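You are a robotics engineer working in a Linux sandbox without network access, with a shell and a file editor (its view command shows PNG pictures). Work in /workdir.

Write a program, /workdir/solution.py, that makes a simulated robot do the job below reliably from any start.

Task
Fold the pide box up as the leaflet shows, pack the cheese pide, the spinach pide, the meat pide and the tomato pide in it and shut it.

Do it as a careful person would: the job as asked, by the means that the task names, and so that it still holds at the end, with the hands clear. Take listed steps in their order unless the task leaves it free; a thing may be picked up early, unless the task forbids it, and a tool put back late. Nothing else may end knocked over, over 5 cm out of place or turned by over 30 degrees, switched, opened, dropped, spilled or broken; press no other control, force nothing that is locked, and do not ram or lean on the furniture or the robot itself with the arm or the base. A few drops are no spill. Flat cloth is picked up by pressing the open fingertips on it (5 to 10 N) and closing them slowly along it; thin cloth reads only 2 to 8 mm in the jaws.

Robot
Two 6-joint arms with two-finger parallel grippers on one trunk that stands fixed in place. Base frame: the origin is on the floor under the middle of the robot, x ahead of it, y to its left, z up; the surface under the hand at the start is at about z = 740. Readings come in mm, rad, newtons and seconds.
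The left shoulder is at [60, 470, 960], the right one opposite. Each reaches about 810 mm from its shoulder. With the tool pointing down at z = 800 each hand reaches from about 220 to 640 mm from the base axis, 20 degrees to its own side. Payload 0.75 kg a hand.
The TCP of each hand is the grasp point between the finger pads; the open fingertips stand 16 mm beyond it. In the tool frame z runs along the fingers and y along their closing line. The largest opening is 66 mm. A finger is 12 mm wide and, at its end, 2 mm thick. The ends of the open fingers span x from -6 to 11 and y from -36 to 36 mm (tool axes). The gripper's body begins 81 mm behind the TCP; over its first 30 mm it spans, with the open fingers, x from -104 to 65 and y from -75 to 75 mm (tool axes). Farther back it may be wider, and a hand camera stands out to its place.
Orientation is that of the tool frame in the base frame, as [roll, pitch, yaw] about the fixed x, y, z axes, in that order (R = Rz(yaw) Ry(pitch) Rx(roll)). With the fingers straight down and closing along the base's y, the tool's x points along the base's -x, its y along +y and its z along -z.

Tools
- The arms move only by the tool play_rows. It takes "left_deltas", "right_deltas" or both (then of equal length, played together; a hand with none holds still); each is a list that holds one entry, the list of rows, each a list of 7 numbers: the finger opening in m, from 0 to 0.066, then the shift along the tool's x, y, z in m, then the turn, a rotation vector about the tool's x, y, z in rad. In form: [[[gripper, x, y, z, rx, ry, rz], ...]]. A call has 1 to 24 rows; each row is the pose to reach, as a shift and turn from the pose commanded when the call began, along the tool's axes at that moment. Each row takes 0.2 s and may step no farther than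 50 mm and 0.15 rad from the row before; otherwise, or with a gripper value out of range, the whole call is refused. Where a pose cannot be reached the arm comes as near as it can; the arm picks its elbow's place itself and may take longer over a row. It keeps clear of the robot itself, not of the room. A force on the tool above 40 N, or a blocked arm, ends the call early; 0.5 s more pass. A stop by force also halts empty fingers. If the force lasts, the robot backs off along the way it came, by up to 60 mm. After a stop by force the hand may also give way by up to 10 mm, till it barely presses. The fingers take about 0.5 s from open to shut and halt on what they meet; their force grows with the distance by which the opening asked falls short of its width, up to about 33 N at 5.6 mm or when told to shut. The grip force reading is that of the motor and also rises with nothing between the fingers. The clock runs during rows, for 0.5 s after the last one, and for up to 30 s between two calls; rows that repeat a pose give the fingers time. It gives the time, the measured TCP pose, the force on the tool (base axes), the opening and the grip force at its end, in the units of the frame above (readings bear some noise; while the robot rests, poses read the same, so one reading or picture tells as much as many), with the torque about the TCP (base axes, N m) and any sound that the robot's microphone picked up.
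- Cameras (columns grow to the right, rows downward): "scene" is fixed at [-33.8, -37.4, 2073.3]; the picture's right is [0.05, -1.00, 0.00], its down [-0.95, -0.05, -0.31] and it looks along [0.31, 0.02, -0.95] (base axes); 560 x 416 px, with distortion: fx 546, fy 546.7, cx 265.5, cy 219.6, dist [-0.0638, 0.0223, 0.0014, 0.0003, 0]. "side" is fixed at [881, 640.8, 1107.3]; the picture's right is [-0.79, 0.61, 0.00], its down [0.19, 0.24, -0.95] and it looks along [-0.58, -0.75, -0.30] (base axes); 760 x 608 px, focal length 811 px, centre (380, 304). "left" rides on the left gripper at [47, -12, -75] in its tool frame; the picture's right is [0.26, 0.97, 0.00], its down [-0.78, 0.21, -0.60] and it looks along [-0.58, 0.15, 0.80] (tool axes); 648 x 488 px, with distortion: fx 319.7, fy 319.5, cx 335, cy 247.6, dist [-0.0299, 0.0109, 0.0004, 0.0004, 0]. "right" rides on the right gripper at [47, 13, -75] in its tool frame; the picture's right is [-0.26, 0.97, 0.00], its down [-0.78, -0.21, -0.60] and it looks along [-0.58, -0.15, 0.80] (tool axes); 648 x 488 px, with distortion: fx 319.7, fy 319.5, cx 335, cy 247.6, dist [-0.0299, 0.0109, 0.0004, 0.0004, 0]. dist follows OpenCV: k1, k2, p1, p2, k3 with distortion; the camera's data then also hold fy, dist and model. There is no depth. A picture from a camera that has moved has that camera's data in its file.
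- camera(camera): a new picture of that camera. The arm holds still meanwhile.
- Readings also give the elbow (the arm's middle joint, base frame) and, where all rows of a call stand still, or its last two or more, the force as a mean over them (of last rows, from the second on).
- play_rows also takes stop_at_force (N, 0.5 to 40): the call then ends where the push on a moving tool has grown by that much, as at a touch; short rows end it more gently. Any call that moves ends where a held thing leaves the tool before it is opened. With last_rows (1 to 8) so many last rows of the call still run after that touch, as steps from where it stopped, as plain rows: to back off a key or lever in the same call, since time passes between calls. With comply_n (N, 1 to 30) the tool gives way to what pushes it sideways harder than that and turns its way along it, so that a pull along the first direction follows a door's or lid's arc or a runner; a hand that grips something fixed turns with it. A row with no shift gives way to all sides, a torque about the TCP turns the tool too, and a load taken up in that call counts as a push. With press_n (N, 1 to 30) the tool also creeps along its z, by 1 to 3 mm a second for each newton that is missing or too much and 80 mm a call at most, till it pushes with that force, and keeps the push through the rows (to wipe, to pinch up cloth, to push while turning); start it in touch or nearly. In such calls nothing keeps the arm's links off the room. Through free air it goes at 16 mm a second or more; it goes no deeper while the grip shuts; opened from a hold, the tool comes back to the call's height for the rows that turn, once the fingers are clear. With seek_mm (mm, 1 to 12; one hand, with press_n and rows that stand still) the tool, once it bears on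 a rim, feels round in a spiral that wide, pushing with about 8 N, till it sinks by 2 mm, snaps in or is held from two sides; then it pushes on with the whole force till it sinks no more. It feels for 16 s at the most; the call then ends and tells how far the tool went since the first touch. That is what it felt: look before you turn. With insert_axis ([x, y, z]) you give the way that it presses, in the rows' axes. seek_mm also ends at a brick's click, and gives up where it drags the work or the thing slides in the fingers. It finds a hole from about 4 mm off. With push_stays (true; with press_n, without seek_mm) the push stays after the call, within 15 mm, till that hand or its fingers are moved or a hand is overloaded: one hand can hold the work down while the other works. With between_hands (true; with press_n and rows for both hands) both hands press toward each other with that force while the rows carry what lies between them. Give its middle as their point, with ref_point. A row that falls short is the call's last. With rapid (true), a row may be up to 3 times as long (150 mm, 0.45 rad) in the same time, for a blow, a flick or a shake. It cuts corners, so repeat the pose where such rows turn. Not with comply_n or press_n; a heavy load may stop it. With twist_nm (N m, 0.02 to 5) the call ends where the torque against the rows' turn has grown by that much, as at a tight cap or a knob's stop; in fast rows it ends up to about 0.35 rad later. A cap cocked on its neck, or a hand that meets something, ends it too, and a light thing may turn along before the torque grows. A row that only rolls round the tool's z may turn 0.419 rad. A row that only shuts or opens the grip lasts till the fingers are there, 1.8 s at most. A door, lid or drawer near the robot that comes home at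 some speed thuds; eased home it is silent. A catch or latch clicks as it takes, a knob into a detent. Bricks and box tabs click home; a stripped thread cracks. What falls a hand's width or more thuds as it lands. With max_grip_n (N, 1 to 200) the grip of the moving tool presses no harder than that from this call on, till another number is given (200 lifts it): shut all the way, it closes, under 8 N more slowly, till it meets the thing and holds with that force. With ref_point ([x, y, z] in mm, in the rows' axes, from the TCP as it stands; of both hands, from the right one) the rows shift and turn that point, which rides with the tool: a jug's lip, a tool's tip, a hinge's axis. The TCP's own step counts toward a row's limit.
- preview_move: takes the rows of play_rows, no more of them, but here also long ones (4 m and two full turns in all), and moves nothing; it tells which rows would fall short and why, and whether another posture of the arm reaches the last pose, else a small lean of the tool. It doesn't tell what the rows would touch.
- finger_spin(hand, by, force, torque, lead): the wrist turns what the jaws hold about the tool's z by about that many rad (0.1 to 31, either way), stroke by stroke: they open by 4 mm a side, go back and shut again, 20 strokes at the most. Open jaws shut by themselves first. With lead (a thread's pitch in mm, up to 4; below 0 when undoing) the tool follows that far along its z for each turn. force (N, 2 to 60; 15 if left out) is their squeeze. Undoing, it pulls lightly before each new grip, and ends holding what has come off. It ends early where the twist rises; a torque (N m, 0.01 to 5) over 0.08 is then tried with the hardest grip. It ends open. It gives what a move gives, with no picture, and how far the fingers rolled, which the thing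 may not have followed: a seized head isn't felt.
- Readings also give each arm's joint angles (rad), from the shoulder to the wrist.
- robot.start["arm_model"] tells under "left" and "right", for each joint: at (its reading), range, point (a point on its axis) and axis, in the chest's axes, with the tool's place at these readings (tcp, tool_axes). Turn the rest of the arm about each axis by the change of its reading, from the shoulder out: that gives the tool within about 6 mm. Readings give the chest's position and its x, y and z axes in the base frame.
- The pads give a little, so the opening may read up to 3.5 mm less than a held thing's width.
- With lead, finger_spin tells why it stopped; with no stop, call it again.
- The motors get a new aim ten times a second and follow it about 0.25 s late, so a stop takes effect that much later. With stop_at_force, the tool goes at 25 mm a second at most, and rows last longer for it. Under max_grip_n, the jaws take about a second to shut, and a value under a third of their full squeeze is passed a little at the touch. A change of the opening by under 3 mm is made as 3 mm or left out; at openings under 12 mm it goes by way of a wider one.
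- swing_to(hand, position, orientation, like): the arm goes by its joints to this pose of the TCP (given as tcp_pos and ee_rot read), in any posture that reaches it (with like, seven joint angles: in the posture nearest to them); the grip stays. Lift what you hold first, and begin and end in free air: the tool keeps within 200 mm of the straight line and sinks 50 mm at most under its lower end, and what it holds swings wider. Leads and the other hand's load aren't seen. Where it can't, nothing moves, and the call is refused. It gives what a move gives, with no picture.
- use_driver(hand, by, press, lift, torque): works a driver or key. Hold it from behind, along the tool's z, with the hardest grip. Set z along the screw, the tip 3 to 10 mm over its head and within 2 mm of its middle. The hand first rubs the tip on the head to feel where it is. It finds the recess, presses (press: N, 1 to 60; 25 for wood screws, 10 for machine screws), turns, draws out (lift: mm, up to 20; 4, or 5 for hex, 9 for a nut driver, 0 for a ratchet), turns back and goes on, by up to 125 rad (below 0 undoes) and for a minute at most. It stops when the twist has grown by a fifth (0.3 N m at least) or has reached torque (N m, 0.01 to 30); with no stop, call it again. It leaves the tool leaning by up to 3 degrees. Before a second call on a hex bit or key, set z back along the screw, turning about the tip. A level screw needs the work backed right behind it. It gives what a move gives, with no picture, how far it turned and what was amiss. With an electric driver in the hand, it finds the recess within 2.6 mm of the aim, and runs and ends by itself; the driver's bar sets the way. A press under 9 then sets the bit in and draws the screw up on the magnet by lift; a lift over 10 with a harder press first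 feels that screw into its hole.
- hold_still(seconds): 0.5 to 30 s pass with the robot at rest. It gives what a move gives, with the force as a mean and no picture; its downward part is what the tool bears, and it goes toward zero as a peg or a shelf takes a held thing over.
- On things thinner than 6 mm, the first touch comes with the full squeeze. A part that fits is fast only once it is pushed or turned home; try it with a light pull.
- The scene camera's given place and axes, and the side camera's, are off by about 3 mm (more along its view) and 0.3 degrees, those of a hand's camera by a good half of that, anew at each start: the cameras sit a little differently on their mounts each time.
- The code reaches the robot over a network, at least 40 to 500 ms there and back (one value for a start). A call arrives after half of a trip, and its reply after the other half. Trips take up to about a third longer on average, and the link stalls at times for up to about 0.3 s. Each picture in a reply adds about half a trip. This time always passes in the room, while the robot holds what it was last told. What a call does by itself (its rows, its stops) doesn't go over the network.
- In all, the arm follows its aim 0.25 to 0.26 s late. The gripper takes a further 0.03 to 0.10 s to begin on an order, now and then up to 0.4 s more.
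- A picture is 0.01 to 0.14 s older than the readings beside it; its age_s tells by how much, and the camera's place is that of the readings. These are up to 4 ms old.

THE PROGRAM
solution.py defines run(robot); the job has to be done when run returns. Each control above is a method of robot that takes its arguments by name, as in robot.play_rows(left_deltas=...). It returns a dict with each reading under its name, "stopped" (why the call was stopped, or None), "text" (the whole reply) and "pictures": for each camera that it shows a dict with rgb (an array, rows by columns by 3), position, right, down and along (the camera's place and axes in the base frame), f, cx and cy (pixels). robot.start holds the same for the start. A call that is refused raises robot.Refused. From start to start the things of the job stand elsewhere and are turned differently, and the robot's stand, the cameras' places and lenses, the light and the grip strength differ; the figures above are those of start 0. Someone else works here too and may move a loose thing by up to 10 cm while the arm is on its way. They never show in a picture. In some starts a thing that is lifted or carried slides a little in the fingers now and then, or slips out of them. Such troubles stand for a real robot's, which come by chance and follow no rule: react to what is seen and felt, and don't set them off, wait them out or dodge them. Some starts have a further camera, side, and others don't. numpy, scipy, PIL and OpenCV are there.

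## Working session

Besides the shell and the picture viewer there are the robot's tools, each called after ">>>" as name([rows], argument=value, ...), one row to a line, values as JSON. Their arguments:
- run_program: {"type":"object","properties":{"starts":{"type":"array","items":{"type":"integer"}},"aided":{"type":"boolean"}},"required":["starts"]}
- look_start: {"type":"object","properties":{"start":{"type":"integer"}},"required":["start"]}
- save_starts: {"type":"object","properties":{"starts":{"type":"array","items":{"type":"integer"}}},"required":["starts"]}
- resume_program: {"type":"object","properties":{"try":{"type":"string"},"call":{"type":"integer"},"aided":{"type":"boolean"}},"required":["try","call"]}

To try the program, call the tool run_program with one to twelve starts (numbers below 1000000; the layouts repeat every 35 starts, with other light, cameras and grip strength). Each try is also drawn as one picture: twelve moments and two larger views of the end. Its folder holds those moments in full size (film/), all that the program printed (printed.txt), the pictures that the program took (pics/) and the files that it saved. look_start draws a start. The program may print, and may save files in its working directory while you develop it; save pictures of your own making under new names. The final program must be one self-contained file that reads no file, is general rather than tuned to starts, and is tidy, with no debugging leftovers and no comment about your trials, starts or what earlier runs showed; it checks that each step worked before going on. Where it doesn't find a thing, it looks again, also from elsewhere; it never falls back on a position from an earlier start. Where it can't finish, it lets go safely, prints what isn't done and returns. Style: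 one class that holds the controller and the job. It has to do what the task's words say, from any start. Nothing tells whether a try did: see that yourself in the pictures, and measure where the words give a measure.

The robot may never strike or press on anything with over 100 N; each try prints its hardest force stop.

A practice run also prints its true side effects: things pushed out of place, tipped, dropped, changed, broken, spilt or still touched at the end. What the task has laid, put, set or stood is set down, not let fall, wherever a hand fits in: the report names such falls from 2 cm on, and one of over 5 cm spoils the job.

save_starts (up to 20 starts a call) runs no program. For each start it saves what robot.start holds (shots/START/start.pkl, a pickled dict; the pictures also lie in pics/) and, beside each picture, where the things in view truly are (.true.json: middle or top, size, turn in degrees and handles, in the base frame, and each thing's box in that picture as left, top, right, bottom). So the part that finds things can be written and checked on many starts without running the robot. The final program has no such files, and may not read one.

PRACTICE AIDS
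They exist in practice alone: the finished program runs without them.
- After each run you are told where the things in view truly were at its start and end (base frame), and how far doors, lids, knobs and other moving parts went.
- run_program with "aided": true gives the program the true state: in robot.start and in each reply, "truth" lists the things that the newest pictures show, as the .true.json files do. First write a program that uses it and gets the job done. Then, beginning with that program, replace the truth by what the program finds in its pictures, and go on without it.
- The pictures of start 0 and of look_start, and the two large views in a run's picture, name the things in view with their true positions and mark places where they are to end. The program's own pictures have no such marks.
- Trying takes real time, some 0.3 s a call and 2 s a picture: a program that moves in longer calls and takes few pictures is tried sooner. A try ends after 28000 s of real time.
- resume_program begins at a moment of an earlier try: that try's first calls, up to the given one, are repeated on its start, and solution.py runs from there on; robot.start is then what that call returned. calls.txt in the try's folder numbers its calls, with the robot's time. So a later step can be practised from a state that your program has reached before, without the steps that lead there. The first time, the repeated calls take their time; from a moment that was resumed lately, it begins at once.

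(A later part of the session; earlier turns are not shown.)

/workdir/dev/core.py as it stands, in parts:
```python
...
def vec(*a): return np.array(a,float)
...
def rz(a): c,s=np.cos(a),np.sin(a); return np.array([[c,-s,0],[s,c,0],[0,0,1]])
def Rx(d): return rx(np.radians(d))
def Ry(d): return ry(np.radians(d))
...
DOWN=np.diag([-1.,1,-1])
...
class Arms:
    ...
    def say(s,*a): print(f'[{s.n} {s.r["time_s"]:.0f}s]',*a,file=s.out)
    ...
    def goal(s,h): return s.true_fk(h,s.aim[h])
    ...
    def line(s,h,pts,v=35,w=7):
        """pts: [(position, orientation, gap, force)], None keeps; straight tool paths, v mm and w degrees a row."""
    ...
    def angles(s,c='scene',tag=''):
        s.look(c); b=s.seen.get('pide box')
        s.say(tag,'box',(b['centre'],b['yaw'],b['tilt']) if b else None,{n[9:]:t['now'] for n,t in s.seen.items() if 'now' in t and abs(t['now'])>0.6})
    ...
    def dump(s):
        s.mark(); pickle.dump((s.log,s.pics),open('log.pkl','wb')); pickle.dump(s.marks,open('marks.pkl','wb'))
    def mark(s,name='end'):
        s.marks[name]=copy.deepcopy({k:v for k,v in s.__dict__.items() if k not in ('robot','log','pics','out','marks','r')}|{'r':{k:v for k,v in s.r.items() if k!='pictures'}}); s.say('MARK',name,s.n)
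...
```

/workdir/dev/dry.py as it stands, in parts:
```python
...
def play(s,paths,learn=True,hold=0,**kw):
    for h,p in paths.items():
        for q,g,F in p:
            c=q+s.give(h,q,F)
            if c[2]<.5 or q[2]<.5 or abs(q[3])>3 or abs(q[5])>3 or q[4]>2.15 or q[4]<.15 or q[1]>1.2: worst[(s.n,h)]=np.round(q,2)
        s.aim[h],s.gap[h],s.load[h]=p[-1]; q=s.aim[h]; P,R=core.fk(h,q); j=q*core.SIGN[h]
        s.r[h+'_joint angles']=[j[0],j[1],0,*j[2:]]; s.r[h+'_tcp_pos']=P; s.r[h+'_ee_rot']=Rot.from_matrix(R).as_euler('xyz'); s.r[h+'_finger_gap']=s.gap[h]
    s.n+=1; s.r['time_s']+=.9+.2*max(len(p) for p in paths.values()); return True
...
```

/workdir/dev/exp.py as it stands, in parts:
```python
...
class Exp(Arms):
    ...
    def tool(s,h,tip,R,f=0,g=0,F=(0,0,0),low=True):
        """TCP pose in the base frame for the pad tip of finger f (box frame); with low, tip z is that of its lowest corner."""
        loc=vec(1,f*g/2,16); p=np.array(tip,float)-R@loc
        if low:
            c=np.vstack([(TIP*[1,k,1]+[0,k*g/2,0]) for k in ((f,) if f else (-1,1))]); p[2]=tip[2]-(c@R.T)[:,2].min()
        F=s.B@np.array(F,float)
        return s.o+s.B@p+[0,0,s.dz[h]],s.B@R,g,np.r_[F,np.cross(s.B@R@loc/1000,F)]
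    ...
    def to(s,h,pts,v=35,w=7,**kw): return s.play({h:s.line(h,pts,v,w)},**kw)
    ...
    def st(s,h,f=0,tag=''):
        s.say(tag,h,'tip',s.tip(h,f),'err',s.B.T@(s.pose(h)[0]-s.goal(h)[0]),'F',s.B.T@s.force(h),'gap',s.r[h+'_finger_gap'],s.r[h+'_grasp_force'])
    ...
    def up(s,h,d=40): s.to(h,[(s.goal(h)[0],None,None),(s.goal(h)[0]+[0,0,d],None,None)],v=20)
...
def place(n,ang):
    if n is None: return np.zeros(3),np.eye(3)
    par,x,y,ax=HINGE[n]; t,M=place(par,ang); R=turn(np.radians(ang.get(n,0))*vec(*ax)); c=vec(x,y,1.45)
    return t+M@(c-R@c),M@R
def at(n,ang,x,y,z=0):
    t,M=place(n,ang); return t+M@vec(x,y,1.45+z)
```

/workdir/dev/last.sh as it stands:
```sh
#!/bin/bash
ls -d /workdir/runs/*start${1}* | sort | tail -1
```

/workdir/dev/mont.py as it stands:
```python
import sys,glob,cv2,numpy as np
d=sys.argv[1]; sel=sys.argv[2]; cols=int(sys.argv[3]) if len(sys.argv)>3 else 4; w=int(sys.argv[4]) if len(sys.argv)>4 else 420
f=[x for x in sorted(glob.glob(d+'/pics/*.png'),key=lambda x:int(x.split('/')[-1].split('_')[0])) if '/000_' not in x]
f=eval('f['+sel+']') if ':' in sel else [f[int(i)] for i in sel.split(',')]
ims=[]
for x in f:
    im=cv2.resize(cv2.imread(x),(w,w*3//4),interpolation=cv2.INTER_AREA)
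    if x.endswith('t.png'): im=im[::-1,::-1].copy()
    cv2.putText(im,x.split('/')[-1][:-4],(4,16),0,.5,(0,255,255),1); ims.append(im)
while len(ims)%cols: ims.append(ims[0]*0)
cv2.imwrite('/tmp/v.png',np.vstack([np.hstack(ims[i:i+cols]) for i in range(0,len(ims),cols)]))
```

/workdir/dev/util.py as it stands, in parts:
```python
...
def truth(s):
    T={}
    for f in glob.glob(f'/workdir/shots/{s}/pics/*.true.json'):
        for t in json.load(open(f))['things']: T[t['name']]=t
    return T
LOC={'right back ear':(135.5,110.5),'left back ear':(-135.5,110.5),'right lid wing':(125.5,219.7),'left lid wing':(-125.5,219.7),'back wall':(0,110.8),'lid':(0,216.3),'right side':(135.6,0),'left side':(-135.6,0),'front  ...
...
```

```bash
cd /workdir; cat >> dev/exp.py <<'E'
def frame(y,b):
    y=np.array(y,float); b=np.array(b,float); z=-(b-(b@y)*y); z/=np.linalg.norm(z); return np.c_[np.cross(y,z),y,z]
def pinch(a,h,panel,ang,xy,b,g,back=7,F=(0,0,0),flip=1):
    """Jaws round a panel: the point `back` mm behind the tips at xy of the panel."""
    t,M=place(panel,ang); R=frame(flip*M[:,2],b); return a.tool(h,t+M@vec(*xy,1.45)+R[:,2]*back,R,0,g,F,low=False)
E
cat > solution.py <<'E'
import sys; sys.path.insert(0,'/workdir/dev')
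from exp import *
def run(robot):
    a=Exp(robot,resume=('024_start25','end'))
    try:
        L,Rr='left','right'; h=Rr; E='left front ear'; W='left side'
        def R(phi,lam=8): return Rx(-phi)@Ry(lam)@DOWN
        X=-134; RL=Rx(-30)@DOWN
        a.play({L:a.line(L,[a.tool(L,[10,45,30],RL),a.tool(L,[10,45,10],RL)]),h:a.line(h,[a.tool(h,[X,-80,14],R(36),1,66),a.tool(h,[X,-80,14],R(0),1,66),a.tool(h,[X,-146,6],R(-8),-1,66)])})
        a.to(L,[a.tool(L,[10,45,3],RL,F=(0,0,-15))],v=4,learn=False); a.st(L); a.st(h,-1); a.angles(h)
        # ride the ear up the outer pad
        a.to(h,[a.tool(h,[X,y,z],R(-8),-1,g) for y,z,g in ((-136,7,58),(-131,14,52),(-124,22,44),(-112,28,32),(-98,32,20),(-88,34,10))],v=5,learn=False); a.st(h,-1); a.angles(h)
        P=(-141,-126); b=(.14,0,1)
        a.to(h,[pinch(a,h,E,{E:90},P,b,10),pinch(a,h,E,{E:90},P,b,0)],learn=False,hold=2); a.st(h); a.angles(h); a.mark('ear')
        for be in (20,45,70,88):
            a.to(h,[pinch(a,h,E,{E:90,W:be},P,(.14+be/200,0,1),0)],v=6,learn=False); a.st(h,0,be); a.angles(h)
        a.mark('wall')
        a.to(h,[pinch(a,h,E,{E:e,W:88},P,(.58*max(e,0)/90,-.58*(1-max(e,0)/90)*0,1),0) for e in (70,50,30,10,-10,-25)],learn=False); a.st(h); a.angles(h)
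        a.to(h,[pinch(a,h,E,{E:0,W:80},P,(0,0,1),0),pinch(a,h,E,{E:0,W:70},P,(0,0,1),40)],learn=False,hold=2); a.st(h); a.angles(h)
    finally: a.dump()
E
python3 dev/dry.py 25 r
```

```text
time 46.30000000000001 calls 32
(31, 'right') [ 1.14  0.33  2.28 -0.75  0.36  3.15]
```

>>> resume_program(try="024_start25", call=22, aided=true)

```text
start 25: the program ran to its end; ended at 49 s after 19 calls; force stops 1, the hardest at 40 N; side effects: none; picture: runs/025_start25/film.png
truly, at the start (base frame, mm): pide box middle [354.0, -22.0, 741.0], turned 13.0 degrees; cheese pide middle [562.0, -204.0, 763.0], turned 90.0 degrees; pide box inside top [353.0, -21.0, 743.0], turned 13.0 degrees; spinach pide middle [569.0, -50.0, 762.0], turned 85.0 degrees; meat pide middle [576.0, 103.0, 762.0], turned 89.0 degrees; tomato pide middle [584.0, 257.0, 763.0], turned 84.0 degrees; pide box wall top middle [385.0, -157.0, 741.0], turned to -0.0 degrees (shut 90.0, open 0.0); pide box inner wall middle [392.0, -183.0, 741.0], turned to -0.0 degrees (shut 90.0, open 0.0); pide box front wall middle [379.0, -130.0, 741.0], turned to -0.0 degrees (shut 90.0, open 0.0); pide box left front ear middle [248.0, -163.0, 741.0], turned to -0.0 degrees (shut 90.0, open 0.0); pide box right front ear middle [511.0, -101.0, 741.0], turned to -0.0 degrees (shut 90.0, open 0.0); pide box left side middle [222.0, -53.0, 741.0], turned to 0.0 degrees (shut 90.0, open 0.0); pide box back wall middle [328.0, 86.0, 741.0], turned to -0.0 degrees (shut 90.0, open 0.0); pide box right side middle [486.0, 9.0, 741.0], turned to 0.0 degrees (shut 90.0, open 0.0); pide box lid middle [304.0, 188.0, 741.0], turned to 0.0 degrees (shut 90.0, open 0.0); pide box right back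 ear middle [460.0, 116.0, 741.0], turned to 0.0 degrees (shut 90.0, open 0.0)
truly, at the end (base frame, mm): pide box middle [384.0, -47.0, 742.0], turned -5.0 degrees; cheese pide middle [586.0, -204.0, 763.0], turned 93.0 degrees; pide box inside top [384.0, -45.0, 743.0], turned -5.0 degrees; spinach pide middle [587.0, -50.0, 762.0], turned 87.0 degrees; meat pide middle [588.0, 104.0, 762.0], turned 92.0 degrees; tomato pide middle [589.0, 258.0, 763.0], turned 87.0 degrees; pide box left front ear middle [253.0, -146.0, 766.0], turned to 21.5 degrees (shut 90.0, open 0.0); pide box back wall middle [394.0, 63.0, 742.0], turned to -0.0 degrees (shut 90.0, open 0.0); pide box left back ear middle [266.0, 75.0, 758.0], turned to 0.2 degrees (shut 90.0, open 0.0); pide box wall top middle [371.0, -185.0, 742.0], turned to -0.0 degrees (shut 90.0, open 0.0); pide box inner wall middle [369.0, -211.0, 742.0], turned to -0.0 degrees (shut 90.0, open 0.0); pide box front wall middle [374.0, -157.0, 742.0], turned to 0.0 degrees (shut 90.0, open 0.0); pide box left side middle [256.0, -35.0, 758.0], turned to 44.3 degrees (shut 90.0, open 0.0); pide box lid middle [404.0, 168.0, 741.0], turned to 0.0 degrees (shut 90.0, open 0.0); pide box left lid wing middle [280.0, 183.0, 742.0], turned to 0.1 degrees (shut 90.0, open 0.0); pide box right back ear middle [529.0, 50.0, 742.0], turned to 1.3 degrees (shut 90.0, open 0.0)
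truly, parts that move: pide box wall top turns from 90 (shut) to 0 (open) degrees: -0 at the start, -0 to -0 on the way, -0 at the end; pide box inner wall turns from 90 (shut) to 0 (open) degrees: -0 at the start, -0 to -0 on the way, -0 at the end; pide box front wall turns from 90 (shut) to 0 (open) degrees: -0 at the start, -0 to 0.3 on the way, 0 at the end; pide box left front ear turns from 90 (shut) to 0 (open) degrees: -0 at the start, -5.6 to 86.7 on the way, 21.5 at the end; pide box right front ear turns from 90 (shut) to 0 (open) degrees: -0 at the start, -0 to -0 on the way, -0 at the end; pide box left side turns from 90 (shut) to 0 (open) degrees: 0 at the start, -0.1 to 86.4 on the way, 44.3 at the end; pide box back wall turns from 90 (shut) to 0 (open) degrees: -0 at the start, -0.1 to 2.5 on the way, -0 at the end; pide box right side turns from 90 (shut) to 0 (open) degrees: 0 at the start, 0 to 0.1 on the way, 0.1 at the end
```

```bash
cd /workdir; d=$(dev/last.sh 25); cat $d/out.txt; python3 dev/mont.py $d -9: 3 400
```

```text
[24 28s]  left tip [11.54 47.24  5.04] err [1.5  2.27 1.28] F [-0.14  4.29 19.67] gap 0.0 18.1
[24 28s]  right tip [-133.24 -145.66    8.36] err [ 0.76 -0.06  1.34] F [ 2.73  2.26 -1.03] gap 65.1 0.0
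[25 28s]  box ([354.0, -24.0, 741.0], 13.0, 0) {'left front ear': 15.9}
[26 30s]    !! stopped in row 7 (left hand): the force on the tool passed its limit at 40 N (the readings are from after the stop); the commanded pose is now the measured one []
[26 30s]  right tip [-133.45 -130.73   20.48] err [-0.03 -0.06 -0.28] F [0.4  0.4  2.12] gap 38.0 0.0
[27 30s]  box ([355.0, -21.0, 742.0], 13.0, 0) {'left front ear': 30.4}
[28 32s]  right tip [-137.97  -84.7    40.95] err [ 3.82 -1.81  3.57] F [ 1.01 -1.64 11.1 ] gap 8.3 22.2
[29 32s]  box ([351.0, -7.0, 742.0], 10.0, 0) {'left front ear': 59.4}
[29 32s] MARK ear 29
[30 34s] 20 right tip [-128.05  -81.71   46.28] err [-1.92  1.28  1.25] F [-6.67 -0.74  7.98] gap 5.8 16.0
[31 34s]  box ([352.0, -4.0, 742.0], 13.0, 0) {'left front ear': 69.8, 'left side': 3.0}
[32 37s] 45 right tip [-109.18  -78.42   49.5 ] err [-4.6   4.44  3.37] F [-9.32  0.43 10.13] gap 3.9 23.8
[33 37s]  box ([365.0, -2.0, 742.0], 14.0, 0) {'left front ear': 77.6, 'left side': 9.0}
[34 39s] 70 right tip [-87.85 -74.87  50.12] err [-3.5   7.86 12.56] F [-11.26  -1.7   20.53] gap 2.3 24.0
[35 39s]  box ([370.0, -4.0, 742.0], 15.0, 0) {'left front ear': 86.7, 'left side': 24.9}
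[36 41s] 88 right tip [-68.85 -76.52  42.78] err [ 4.07  6.07 16.56] F [-3.75 -0.27 20.43] gap 2.3 24.2
[37 41s]  box ([370.0, -4.0, 742.0], 15.0, 0) {'left front ear': 84.6, 'left side': 46.5}
[37 41s] MARK wall 37
[38 46s]  right tip [-131.45 -122.94   21.94] err [-1.06 -0.9  -1.36] F [1.27 2.72 0.38] gap 2.1 24.1
[39 46s]  box ([385.0, -45.0, 745.0], -5.0, 3) {'left front ear': -5.6, 'back wall': 2.5, 'left side': 86.4, 'right back ear': 2.4}
[40 48s]  right tip [-117.13 -128.08   20.66] err [ 0.12 -0.2  -0.17] F [0.77 1.27 1.41] gap 39.8 0.1
[41 48s]  box ([384.0, -47.0, 742.0], -5.0, 0) {'left front ear': 21.5, 'left side': 44.3, 'right back ear': 1.3}
[41 48s] MARK end 41
```

View /tmp/v.png

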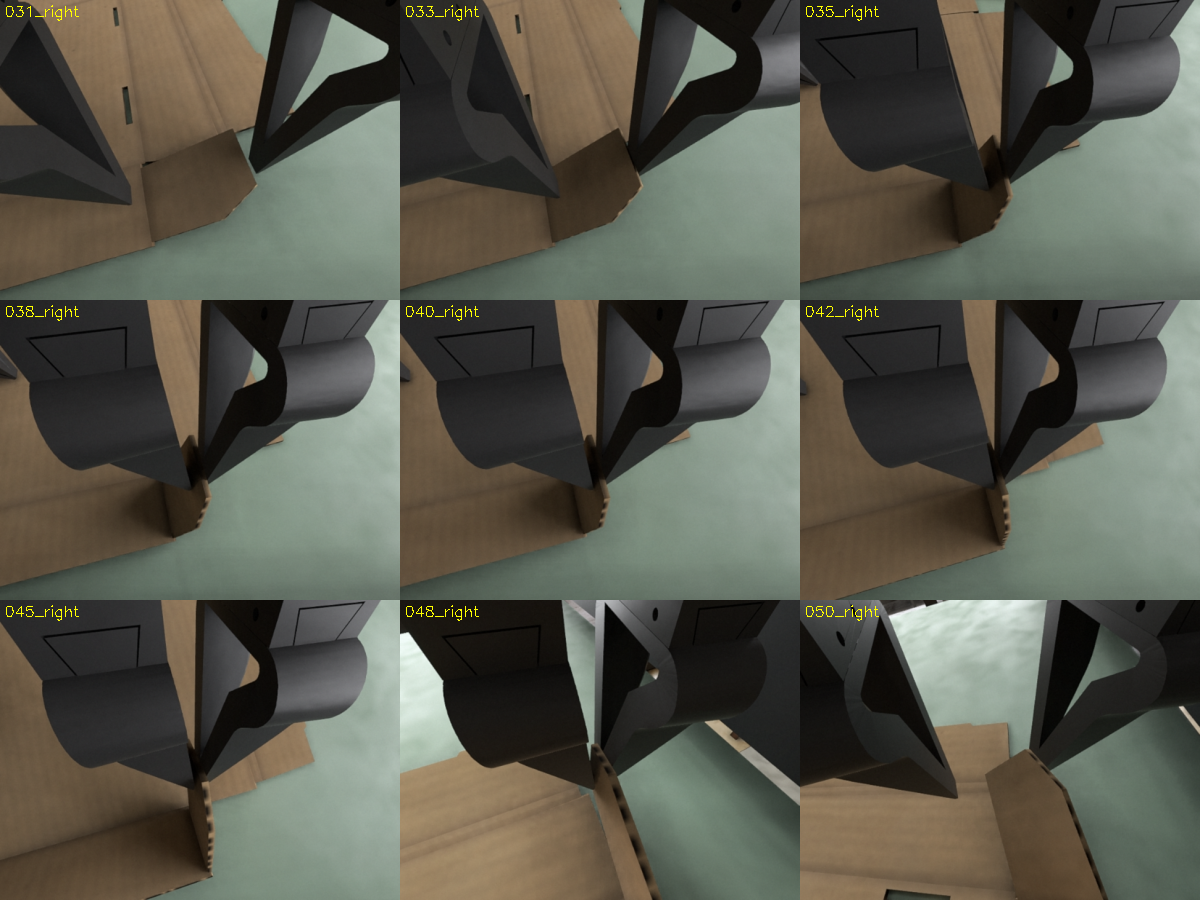

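```bash
cd /workdir; python3 - <<'E'
import pickle,numpy as np
np.set_printoptions(precision=2,suppress=True)
log,pics=pickle.load(open('runs/025_start25/log.pkl','rb'))
for l in log[:4]: print(l[0],l[2],l[5])
print(pics[2]['truth']['pide box left front ear']); print(pics[2]['truth']['pide box'])
E
cat >> dev/exp.py <<'E'
from util import LOC
def refit(a,c='scene',tag=''):
    a.angles(c,tag)
    if DRY: return
    ang={n[9:]:t['now'] for n,t in a.truth.items() if 'now' in t}; a.ang=ang
    P=[(at(n,ang,*l)[:2],a.seen['pide box '+n]['centre'][:2]) for n,l in LOC.items() if 'pide box '+n in a.seen]
    if 'pide box inside' in a.seen: P.append(((0,1.5),a.seen['pide box inside'].get('top',a.seen['pide box inside'].get('centre'))[:2]))
    if 'pide box' in a.seen: P.append(((0,0),a.seen['pide box']['centre'][:2]))
    A,B=(np.array(x,float) for x in zip(*P)); H=(A-A.mean(0)).T@(B-B.mean(0)); y=np.arctan2(H[0,1]-H[1,0],H[0,0]+H[1,1])
    a.B=rz(y); a.o=vec(*(B.mean(0)-a.B[:2,:2]@A.mean(0)),740); a.say('   fit',a.o[:2],round(np.degrees(y),1),len(P),np.abs(A@a.B[:2,:2].T+a.o[:2]-B).max().round(1))
def after(rest,al): return rest+.61*max(0,al-rest-13.6)
def held(a,h,panel,ang,xy,Rloc,g,F=(0,0,0),dz=0):
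    """Rigid grasp: tips at xy of the panel, tool orientation given in the panel's flat frame."""
    t,M=place(panel,ang); return a.tool(h,t+M@vec(*xy,1.45)+[0,0,dz],M@Rloc,0,g,F,low=False)
def steps(a0,a1,d=7): n=int(np.ceil(abs(a1-a0)/d)); return [a0+(a1-a0)*(i+1)/n for i in range(n)]
def sidewall(a,h,sx,rest=16):
    W=('left' if sx<0 else 'right')+' side'; E=W[:-4]+'front ear'; lam=10; X=sx*133
    def R(phi): return Rx(-phi)@Ry(-sx*lam)@DOWN
    def edge(al): c,s=np.cos(np.radians(al)),np.sin(np.radians(al)); return vec(X,-83.1-59.5*c-1.5*s,1.45+59.5*s-1.5*c)
    th=-33; o=(edge(rest)[2]-2.5)/np.cos(np.radians(th)); d=vec(0,np.sin(np.radians(-th)),-np.cos(np.radians(th)))
    def ride(al,back=0,g=None):
        r=np.radians(al-th); return a.tool(h,edge(al)+o*d+[0,-back,0],R(th),-1,o/np.tan(r)+3/np.sin(r)-2 if g is None else g,low=False)
    p=ride(rest,16,45)
    a.to(h,[(a.goal(h)[0]+[0,-5,18],None,66),(p[0]+[0,0,25],p[1],45)]); a.to(h,[p],v=10); a.st(h,-1,'before the ear')
    a.to(h,[ride(rest,0,40),ride(rest)]+[ride(al) for al in steps(rest,90+th,7)]+[ride(90+th,0,0)],v=8,learn=False,hold=2); a.st(h,0,'pinched'); a.angles(h)
    xy=(X,-83.1-59.5+o)
    def loc(gam): return Rx(90)@Ry(sx*gam)@DOWN
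    a.to(h,[held(a,h,E,{E:e},xy,loc(-lam),0) for e in steps(90+th,113)+steps(113,78)+steps(78,113)+steps(113,88)],learn=False)
    a.to(h,[held(a,h,E,{E:88},xy,loc(-lam),25)],learn=False,hold=1); refit(a,h,'ear set'); a.mark('ear'+W)
    b=0
    for l0,l1 in ((8,45),(-5,45),(-15,45)):
        gam=b-l0; top=min(92,gam+l1); xy=(sx*(111.5+27-gam/6),-83.1-14-gam/8)
        a.to(h,[held(a,h,E,{E:88,W:b},xy,loc(gam),20)],v=15,learn=False); a.to(h,[held(a,h,E,{E:88,W:b},xy,loc(gam),0)],learn=False); a.st(h,0,'grasp')
        a.to(h,[held(a,h,E,{E:88,W:w},xy,loc(gam),0) for w in steps(b,top)],learn=False); a.st(h,0,top); a.angles(h)
        r=after(b,top); path=[]
        if top==92:
            for k in range(2): path+=steps(top,r+10)+steps(r+10,top); r=after(r,top)
        a.to(h,[held(a,h,E,{E:88,W:w},xy,loc(gam),0) for w in path+steps(top,r+4)]+[held(a,h,E,{E:88,W:r+4},xy,loc(gam),20)],learn=False,hold=1)
        a.say('expect',r); refit(a,h); b=r if DRY else a.ang[W]
    a.up(h,70); a.mark(W)
E
cat > solution.py <<'E'
import sys; sys.path.insert(0,'/workdir/dev')
from exp import *
def run(robot):
    a=Exp(robot,resume=('024_start25','end'))
    try:
        sidewall(a,'right',-1); refit(a)
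    finally: a.dump()
E
python3 dev/dry.py 25 r
```

```text
left [-0.85  0.67  1.73 -0.77  0.41 -0.62] [-2.1   2.7   2.    0.04  0.13 -0.11]
right [0.92 0.44 2.06 0.29 0.64 0.44] [ 3.    4.   -1.3  -0.1   0.07  0.05]
left [-0.85  0.68  1.73 -0.81  0.4  -0.58] [-2.1   6.   21.9  -0.04  0.12 -0.13]
right [1.04 0.43 1.93 0.12 0.83 0.74] [ 1.   -1.9  11.    0.21  0.06 -0.08]
{'name': 'pide box left front ear', 'centre': [234.0, -127.0, 767.0], 'handles': [[246.0, -136.0, 786.0]], 'moves': 'turns', 'axis': [-0.99, -0.17, 0.0], 'pivot': [231.0, -112.0, 741.0], 'now': 59.4, 'shut_open': [90.0, 0.0]}
{'name': 'pide box', 'centre': [351.0, -7.0, 742.0], 'size': [223.0, 173.0, 3.0], 'yaw': 10.0, 'tilt': 0, 'foot_top_z': [740.0, 743.0]}
time 63.70000000000001 calls 40
```

>>> resume_program(try="024_start25", call=22, aided=true)

```text
start 25: the program ran to its end; ended at 70 s after 28 calls; force stops 0; side effects: none; picture: runs/026_start25/film.png
truly, at the start (base frame, mm): pide box middle [354.0, -22.0, 741.0], turned 13.0 degrees; cheese pide middle [562.0, -204.0, 763.0], turned 90.0 degrees; pide box inside top [353.0, -21.0, 743.0], turned 13.0 degrees; spinach pide middle [569.0, -50.0, 762.0], turned 85.0 degrees; meat pide middle [576.0, 103.0, 762.0], turned 89.0 degrees; tomato pide middle [584.0, 257.0, 763.0], turned 84.0 degrees; pide box wall top middle [385.0, -157.0, 741.0], turned to -0.0 degrees (shut 90.0, open 0.0); pide box inner wall middle [392.0, -183.0, 741.0], turned to -0.0 degrees (shut 90.0, open 0.0); pide box front wall middle [379.0, -130.0, 741.0], turned to -0.0 degrees (shut 90.0, open 0.0); pide box left front ear middle [248.0, -163.0, 741.0], turned to -0.0 degrees (shut 90.0, open 0.0); pide box right front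 ear middle [511.0, -101.0, 741.0], turned to -0.0 degrees (shut 90.0, open 0.0); pide box left side middle [222.0, -53.0, 741.0], turned to 0.0 degrees (shut 90.0, open 0.0); pide box back wall middle [328.0, 86.0, 741.0], turned to -0.0 degrees (shut 90.0, open 0.0); pide box right side middle [486.0, 9.0, 741.0], turned to 0.0 degrees (shut 90.0, open 0.0); pide box lid middle [304.0, 188.0, 741.0], turned to 0.0 degrees (shut 90.0, open 0.0); pide box right back ear middle [460.0, 116.0, 741.0], turned to 0.0 degrees (shut 90.0, open 0.0)
truly, at the end (base frame, mm): pide box middle [346.0, -5.0, 741.0], turned 19.0 degrees; cheese pide middle [562.0, -204.0, 763.0], turned 90.0 degrees; pide box inside top [345.0, -3.0, 743.0], turned 19.0 degrees; spinach pide middle [569.0, -51.0, 762.0], turned 85.0 degrees; meat pide middle [577.0, 103.0, 762.0], turned 89.0 degrees; tomato pide middle [584.0, 257.0, 763.0], turned 84.0 degrees; pide box left front ear middle [260.0, -139.0, 773.0], turned to 56.0 degrees (shut 90.0, open 0.0); pide box left side middle [219.0, -47.0, 751.0], turned to 23.9 degrees (shut 90.0, open 0.0); pide box back wall middle [310.0, 100.0, 741.0], turned to 0.0 degrees (shut 90.0, open 0.0); pide box front wall middle [381.0, -110.0, 742.0], turned to 0.1 degrees (shut 90.0, open 0.0); pide box lid middle [277.0, 200.0, 741.0], turned to -0.0 degrees (shut 90.0, open 0.0); pide box wall top middle [390.0, -136.0, 742.0], turned to 0.0 degrees (shut 90.0, open 0.0); pide box inner wall middle [398.0, -161.0, 742.0], turned to 0.0 degrees (shut 90.0, open 0.0); pide box right back ear middle [439.0, 143.0, 742.0], turned to 0.4 degrees (shut 90.0, open 0.0); pide box right lid wing middle [395.0, 243.0, 742.0], turned to 0.6 degrees (shut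 90.0, open 0.0); pide box left back ear middle [184.0, 57.0, 751.0], turned to -1.4 degrees (shut 90.0, open 0.0)
truly, parts that move: pide box wall top turns from 90 (shut) to 0 (open) degrees: -0 at the start, -0 to -0 on the way, 0 at the end; pide box inner wall turns from 90 (shut) to 0 (open) degrees: -0 at the start, -0 to -0 on the way, 0 at the end; pide box front wall turns from 90 (shut) to 0 (open) degrees: -0 at the start, -0 to 0.2 on the way, 0.1 at the end; pide box left front ear turns from 90 (shut) to 0 (open) degrees: -0 at the start, -0 to 92.4 on the way, 56 at the end; pide box right front ear turns from 90 (shut) to 0 (open) degrees: -0 at the start, -0 to -0 on the way, -0 at the end; pide box left side turns from 90 (shut) to 0 (open) degrees: 0 at the start, -0.3 to 62 on the way, 23.9 at the end; pide box back wall turns from 90 (shut) to 0 (open) degrees: -0 at the start, -0.1 to 0.1 on the way, 0 at the end; pide box right side turns from 90 (shut) to 0 (open) degrees: 0 at the start, 0 to 0 on the way, 0 at the end
```

```bash
cd /workdir; d=$(dev/last.sh 25); cat $d/out.txt
```

```text
[24 29s] before the ear right tip [-130.64 -147.81    3.65] err [ 2.27 -0.44  0.94] F [-0.36 -0.45 -1.54] gap 44.2 0.1
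[25 32s] pinched right tip [-132.33 -107.56   37.66] err [0.6  0.1  1.01] F [0.44 0.52 3.98] gap 2.3 24.1
[26 32s]  box ([354.0, -23.0, 742.0], 13.0, 0) {'left front ear': 54.5}
[30 41s] ear set box ([353.0, -21.0, 742.0], 14.0, 0) {'left front ear': 76.4}
[30 41s]    fit [353.54 -21.3 ] 13.6 12 0.6
[30 41s] MARK earleft side 30
[32 45s] grasp right tip [-139.33  -82.81   13.64] err [ 0.48  0.76 -0.79] F [ 0.05  0.22 -0.68] gap 2.1 24.1
[33 47s] 37 right tip [-125.8   -84.14   27.55] err [ 0.42 -0.57 -1.23] F [-3.96 -2.72  1.65] gap 2.1 24.2
[34 47s]  box ([352.0, -21.0, 743.0], 14.0, 1) {'left front ear': 88.3, 'left side': 35.9}
[35 50s] expect 14.274
[36 50s]  box ([352.0, -21.0, 741.0], 14.0, 0) {'left front ear': 75.6, 'left side': 15.2}
[36 50s]    fit [352.11 -20.82] 13.9 12 0.6
[38 53s] grasp right tip [-128.84  -83.6    23.88] err [1.07 0.09 0.3 ] F [ 0.49  0.04 -0.34] gap 2.1 24.2
[39 56s] 65.2 right tip [-106.92  -84.04   27.79] err [-0.58 -0.27 -1.95] F [-4.08 -3.43  1.8 ] gap 2.1 24.0
[40 56s]  box ([348.0, -21.0, 743.0], 14.0, 1) {'left front ear': 88.5, 'left side': 62.0}
[41 58s] expect 37.403999999999996
[42 58s]  box ([348.0, -21.0, 741.0], 14.0, 0) {'left front ear': 75.1, 'left side': 29.4, 'right lid wing': 0.7}
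[42 58s]    fit [348.05 -20.88] 13.9 12 0.6
[44 62s] grasp right tip [-117.02  -82.65   28.79] err [1.89 1.12 0.68] F [ 0.48 -1.01  0.78] gap 2.1 24.2
[45 64s] 89.4 right tip [-94.45 -82.32  24.93] err [-2.3   1.64  3.7 ] F [-9.75 -5.66  8.03] gap 3.0 24.2
[46 64s]  box ([343.0, -6.0, 741.0], 21.0, 0) {'left front ear': 85.1, 'left side': 46.3, 'left back ear': -4.5}
[47 67s] expect 57.704
[48 67s]  box ([348.0, -6.0, 741.0], 19.0, 0) {'left front ear': 72.5, 'left side': 23.9, 'left back ear': -1.4}
[48 67s]    fit [347.56  -6.41] 19.1 12 0.4
[49 69s] MARK left side 49
[50 69s]  box ([346.0, -5.0, 741.0], 19.0, 0) {'left front ear': 56.0, 'left side': 23.9, 'left back ear': -1.4}
[50 69s]    fit [345.71  -4.95] 18.6 12 0.5
[50 69s] MARK end 50
```

```bash
cd /workdir; cat > solution.py <<'E'
import sys; sys.path.insert(0,'/workdir/dev')
from exp import *
def run(robot):
    a=Exp(robot,resume=('026_start25','earleft side'))
    try:
        L,h='left','right'; E='left front ear'; RL=Rx(-30)@DOWN; X=-133
        a.to(L,[a.tool(L,[40,60,30],RL),a.tool(L,[40,60,10],RL)]); a.to(L,[a.tool(L,[40,60,3],RL,F=(0,0,-10))],v=4,learn=False); a.st(L)
        a.to(h,[held(a,h,E,{E:80},(X,-126),Rx(90)@Ry(10)@DOWN,66),a.tool(h,[X,-128,75],Rx(20)@Ry(10)@DOWN,-1,66)]); a.angles(h,'free')
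        def push(al,off=0): 
            t,M=place(E,{E:al}); return a.tool(h,t+M@vec(X,-83.1-45,-.05-off),Rx(float(np.interp(al,[40,90,170],[50,35,0])))@Ry(14)@DOWN,0,0,low=False)
        r=56
        a.to(h,[a.tool(h,[X,-150,70],Rx(45)@Ry(14)@DOWN,0,0),push(40)])
        for top in (120,135,150,172):
            a.to(h,[push(x) for x in steps(r-10,top,10)],learn=False); a.st(h); a.angles(h,top); r=.61*(top-13.6)
            a.to(h,[push(x) for x in steps(top,r-22,10)],learn=False); a.angles(h,'rest')
    finally: a.dump()
E
python3 dev/dry.py 25 r
```

```text
time 69.90000000000002 calls 42
```

>>> resume_program(try="026_start25", call=30, aided=true)

```text
start 25: the program ran to its end; ended at 73 s after 21 calls; force stops 0; side effects: pide box is still touched; picture: runs/027_start25/film.png
truly, at the start (base frame, mm): pide box middle [354.0, -22.0, 741.0], turned 13.0 degrees; cheese pide middle [562.0, -204.0, 763.0], turned 90.0 degrees; pide box inside top [353.0, -21.0, 743.0], turned 13.0 degrees; spinach pide middle [569.0, -50.0, 762.0], turned 85.0 degrees; meat pide middle [576.0, 103.0, 762.0], turned 89.0 degrees; tomato pide middle [584.0, 257.0, 763.0], turned 84.0 degrees; pide box wall top middle [385.0, -157.0, 741.0], turned to -0.0 degrees (shut 90.0, open 0.0); pide box inner wall middle [392.0, -183.0, 741.0], turned to -0.0 degrees (shut 90.0, open 0.0); pide box front wall middle [379.0, -130.0, 741.0], turned to -0.0 degrees (shut 90.0, open 0.0); pide box left front ear middle [248.0, -163.0, 741.0], turned to -0.0 degrees (shut 90.0, open 0.0); pide box right front ear middle [511.0, -101.0, 741.0], turned to -0.0 degrees (shut 90.0, open 0.0); pide box left side middle [222.0, -53.0, 741.0], turned to 0.0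 degrees (shut 90.0, open 0.0); pide box back wall middle [328.0, 86.0, 741.0], turned to -0.0 degrees (shut 90.0, open 0.0); pide box right side middle [486.0, 9.0, 741.0], turned to 0.0 degrees (shut 90.0, open 0.0); pide box lid middle [304.0, 188.0, 741.0], turned to 0.0 degrees (shut 90.0, open 0.0); pide box right back ear middle [460.0, 116.0, 741.0], turned to 0.0 degrees (shut 90.0, open 0.0)
truly, at the end (base frame, mm): pide box middle [354.0, -23.0, 741.0], turned 13.0 degrees; cheese pide middle [562.0, -204.0, 763.0], turned 90.0 degrees; pide box inside top [354.0, -21.0, 743.0], turned 13.0 degrees; spinach pide middle [570.0, -51.0, 762.0], turned 85.0 degrees; meat pide middle [577.0, 103.0, 762.0], turned 89.0 degrees; tomato pide middle [584.0, 257.0, 763.0], turned 84.0 degrees; pide box left front ear middle [242.0, -134.0, 771.0], turned to 91.4 degrees (shut 90.0, open 0.0); pide box back wall middle [329.0, 85.0, 741.0], turned to 0.1 degrees (shut 90.0, open 0.0); pide box right back ear middle [461.0, 116.0, 742.0], turned to 0.3 degrees (shut 90.0, open 0.0); pide box left side middle [222.0, -54.0, 742.0], turned to 0.0 degrees (shut 90.0, open 0.0); pide box right side middle [486.0, 9.0, 741.0], turned to 0.1 degrees (shut 90.0, open 0.0); pide box front wall middle [380.0, -130.0, 742.0], turned to 0.1 degrees (shut 90.0, open 0.0); pide box wall top middle [386.0, -157.0, 742.0], turned to -0.0 degrees (shut 90.0, open 0.0); pide box lid middle [305.0, 188.0, 742.0], turned to -0.1 degrees (shut 90.0, open 0.0); pide box inner wall middle [392.0, -183.0, 742.0], turned to -0.0 degrees (shut 90.0, open 0.0); pide box right lid wing middle [426.0, 220.0, 742.0], turned to 0.0 degrees (shut 90.0, open 0.0)
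truly, parts that move: pide box wall top turns from 90 (shut) to 0 (open) degrees: -0 at the start, -0 to -0 on the way, -0 at the end; pide box inner wall turns from 90 (shut) to 0 (open) degrees: -0 at the start, -0 to -0 on the way, -0 at the end; pide box front wall turns from 90 (shut) to 0 (open) degrees: -0 at the start, -0 to 0.1 on the way, 0.1 at the end; pide box left front ear turns from 90 (shut) to 0 (open) degrees: -0 at the start, -0 to 172 on the way, 91.4 at the end; pide box right front ear turns from 90 (shut) to 0 (open) degrees: -0 at the start, -0 to -0 on the way, -0 at the end; pide box left side turns from 90 (shut) to 0 (open) degrees: 0 at the start, -0.3 to 0 on the way, 0 at the end; pide box back wall turns from 90 (shut) to 0 (open) degrees: -0 at the start, -0.1 to 0.1 on the way, 0.1 at the end; pide box right side turns from 90 (shut) to 0 (open) degrees: 0 at the start, 0 to 0.1 on the way, 0.1 at the end
```

```bash
cd /workdir; d=$(dev/last.sh 25); cat $d/out.txt
```

```text
[32 45s]  left tip [38.91 62.18  5.09] err [-1.05  2.16  1.35] F [-3.76  6.83 17.21] gap 0.0 18.1
[34 46s] free box ([354.0, -22.0, 741.0], 14.0, 0) {'left front ear': 55.8}
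[36 51s]  right tip [-132.65  -62.61   40.19] err [ 0.35 -0.66 -0.96] F [-3.28 -2.16  0.2 ] gap 0.0 19.0
[37 51s] 120 box ([354.0, -22.0, 741.0], 13.0, 0) {'left front ear': 121.5}
[39 54s] rest box ([354.0, -22.0, 741.0], 13.0, 0) {'left front ear': 62.9}
[40 57s]  right tip [-132.67  -53.05   33.35] err [ 0.31 -0.75 -0.98] F [-3.6  -4.07  0.86] gap 0.0 18.7
[41 57s] 135 box ([354.0, -22.0, 741.0], 13.0, 0) {'left front ear': 137.5}
[43 60s] rest box ([354.0, -22.0, 741.0], 13.0, 0) {'left front ear': 71.2}
[44 63s]  right tip [-132.82  -46.21   24.69] err [ 0.16 -1.3  -0.55] F [-3.17 -2.74 -0.24] gap 0.0 19.1
[45 63s] 150 box ([354.0, -22.0, 741.0], 13.0, 0) {'left front ear': 151.7}
[47 66s] rest box ([354.0, -23.0, 741.0], 13.0, 0) {'left front ear': 80.6}
[48 69s]  right tip [-132.51  -40.32    9.44] err [ 0.46 -1.5   0.25] F [-3.9  -4.51  3.94] gap 0.0 19.0
[49 69s] 172 box ([354.0, -23.0, 741.0], 13.0, 0) {'left front ear': 172.0}
[51 72s] rest box ([354.0, -23.0, 741.0], 13.0, 0) {'left front ear': 91.4}
[51 72s] MARK end 51
```

```bash
cd /workdir; cat > solution.py <<'E'
import sys; sys.path.insert(0,'/workdir/dev')
from exp import *
def run(robot):
    a=Exp(robot,resume=('027_start25','end'))
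    try:
        L,h='left','right'; E='left front ear'; X=-133
        def push(al,side=1,r=45): 
            t,M=place(E,{E:al}); return a.tool(h,t+M@vec(X,-83.1-r,1.45+1.5*side),Rx(float(np.interp(al,[0,90],[0,-25]) if side>0 else np.interp(al,[40,90,170],[50,35,0])))@Ry(14)@DOWN,0,0,low=False)
        a.to(h,[a.tool(h,[X,-105,80],Ry(14)@DOWN,0,0),a.tool(h,[X,-60,80],Rx(-25)@Ry(14)@DOWN,0,0),push(110)])
        for low in (65,40,15,1):
            a.to(h,[push(x) for x in steps(105,low,12)],learn=False); a.angles(h,low)
            a.to(h,[push(x) for x in steps(low,105,12)],learn=False); a.angles(h,'rest')
        a.to(h,[a.tool(h,[X,-70,80],Ry(14)@DOWN,0,0),a.tool(h,[X,-155,70],Rx(45)@Ry(14)@DOWN,0,0),a.tool(h,[X,-155,14],Rx(50)@Ry(14)@DOWN,0,0),push(22,-1)])
        for top in (90,130):
            a.to(h,[push(x,-1) for x in steps(22,top,12)],learn=False); a.angles(h,top)
            a.to(h,[push(x,-1) for x in steps(top,22,12)],learn=False); a.angles(h,'rest')
    finally: a.dump()
E
python3 dev/dry.py 25 r
```

```text
time 107.0 calls 65
```

>>> resume_program(try="027_start25", call=51, aided=true)

```text
start 25: the program ran to its end; ended at 111 s after 26 calls; force stops 0; side effects: pide box is still touched; picture: runs/028_start25/film.png
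truly, at the start (base frame, mm): pide box middle [354.0, -22.0, 741.0], turned 13.0 degrees; cheese pide middle [562.0, -204.0, 763.0], turned 90.0 degrees; pide box inside top [353.0, -21.0, 743.0], turned 13.0 degrees; spinach pide middle [569.0, -50.0, 762.0], turned 85.0 degrees; meat pide middle [576.0, 103.0, 762.0], turned 89.0 degrees; tomato pide middle [584.0, 257.0, 763.0], turned 84.0 degrees; pide box wall top middle [385.0, -157.0, 741.0], turned to -0.0 degrees (shut 90.0, open 0.0); pide box inner wall middle [392.0, -183.0, 741.0], turned to -0.0 degrees (shut 90.0, open 0.0); pide box front wall middle [379.0, -130.0, 741.0], turned to -0.0 degrees (shut 90.0, open 0.0); pide box left front ear middle [248.0, -163.0, 741.0], turned to -0.0 degrees (shut 90.0, open 0.0); pide box right front ear middle [511.0, -101.0, 741.0], turned to -0.0 degrees (shut 90.0, open 0.0); pide box left side middle [222.0, -53.0, 741.0], turned to 0.0 degrees (shut 90.0, open 0.0); pide box back wall middle [328.0, 86.0, 741.0], turned to -0.0 degrees (shut 90.0, open 0.0); pide box right side middle [486.0, 9.0, 741.0], turned to 0.0 degrees (shut 90.0, open 0.0); pide box lid middle [304.0, 188.0, 741.0], turned to 0.0 degrees (shut 90.0, open 0.0); pide box right back ear middle [460.0, 116.0, 741.0], turned to 0.0 degrees (shut 90.0, open 0.0)
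truly, at the end (base frame, mm): pide box middle [355.0, -23.0, 741.0], turned 13.0 degrees; cheese pide middle [563.0, -204.0, 763.0], turned 90.0 degrees; pide box inside top [354.0, -21.0, 743.0], turned 13.0 degrees; spinach pide middle [570.0, -51.0, 762.0], turned 85.0 degrees; meat pide middle [577.0, 103.0, 762.0], turned 89.0 degrees; tomato pide middle [584.0, 257.0, 763.0], turned 84.0 degrees; pide box left front ear middle [246.0, -151.0, 766.0], turned to 55.5 degrees (shut 90.0, open 0.0); pide box back wall middle [329.0, 85.0, 741.0], turned to 0.1 degrees (shut 90.0, open 0.0); pide box right back ear middle [461.0, 115.0, 742.0], turned to 0.3 degrees (shut 90.0, open 0.0); pide box right side middle [487.0, 8.0, 742.0], turned to 0.1 degrees (shut 90.0, open 0.0); pide box wall top middle [386.0, -158.0, 742.0], turned to -0.0 degrees (shut 90.0, open 0.0); pide box front wall middle [380.0, -131.0, 742.0], turned to 0.1 degrees (shut 90.0, open 0.0); pide box inner wall middle [393.0, -184.0, 742.0], turned to -0.0 degrees (shut 90.0, open 0.0); pide box left side middle [223.0, -54.0, 742.0], turned to 0.0 degrees (shut 90.0, open 0.0); pide box lid middle [305.0, 187.0, 742.0], turned to -0.1 degrees (shut 90.0, open 0.0); pide box right lid wing middle [427.0, 219.0, 742.0], turned to 0.0 degrees (shut 90.0, open 0.0)
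truly, parts that move: pide box wall top turns from 90 (shut) to 0 (open) degrees: -0 at the start, -0 to -0 on the way, -0 at the end; pide box inner wall turns from 90 (shut) to 0 (open) degrees: -0 at the start, -0 to -0 on the way, -0 at the end; pide box front wall turns from 90 (shut) to 0 (open) degrees: -0 at the start, -0 to 0.1 on the way, 0.1 at the end; pide box left front ear turns from 90 (shut) to 0 (open) degrees: -0 at the start, -0 to 172 on the way, 55.5 at the end; pide box right front ear turns from 90 (shut) to 0 (open) degrees: -0 at the start, -0 to -0 on the way, -0 at the end; pide box left side turns from 90 (shut) to 0 (open) degrees: 0 at the start, -0.3 to 0.1 on the way, 0 at the end; pide box back wall turns from 90 (shut) to 0 (open) degrees: -0 at the start, -0 to 0.1 on the way, 0.1 at the end; pide box right side turns from 90 (shut) to 0 (open) degrees: 0 at the start, 0 to 0.1 on the way, 0.1 at the end
```

```bash
cd /workdir; d=$(dev/last.sh 25); cat $d/out.txt
```

```text
[54 78s] 65 box ([354.0, -23.0, 741.0], 13.0, 0) {'left front ear': 65.7}
[56 80s] rest box ([355.0, -23.0, 741.0], 13.0, 0) {'left front ear': 71.3}
[58 82s] 40 box ([355.0, -23.0, 741.0], 13.0, 0) {'left front ear': 41.5}
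[60 84s] rest box ([355.0, -23.0, 741.0], 13.0, 0) {'left front ear': 69.6}
[62 87s] 15 box ([355.0, -23.0, 741.0], 13.0, 0) {'left front ear': 14.8}
[64 90s] rest box ([355.0, -23.0, 741.0], 13.0, 0) {'left front ear': 45.4}
[66 93s] 1 box ([355.0, -23.0, 741.0], 13.0, 0) {}
[68 96s] rest box ([355.0, -23.0, 741.0], 13.0, 0) {'left front ear': 30.9}
[71 102s] 90 box ([355.0, -23.0, 741.0], 13.0, 0) {'left front ear': 91.9}
[73 104s] rest box ([355.0, -23.0, 741.0], 13.0, 0) {'left front ear': 50.9}
[75 107s] 130 box ([355.0, -23.0, 741.0], 13.0, 0) {'left front ear': 132.8}
[77 110s] rest box ([355.0, -23.0, 741.0], 13.0, 0) {'left front ear': 55.5}
[77 110s] MARK end 77
```

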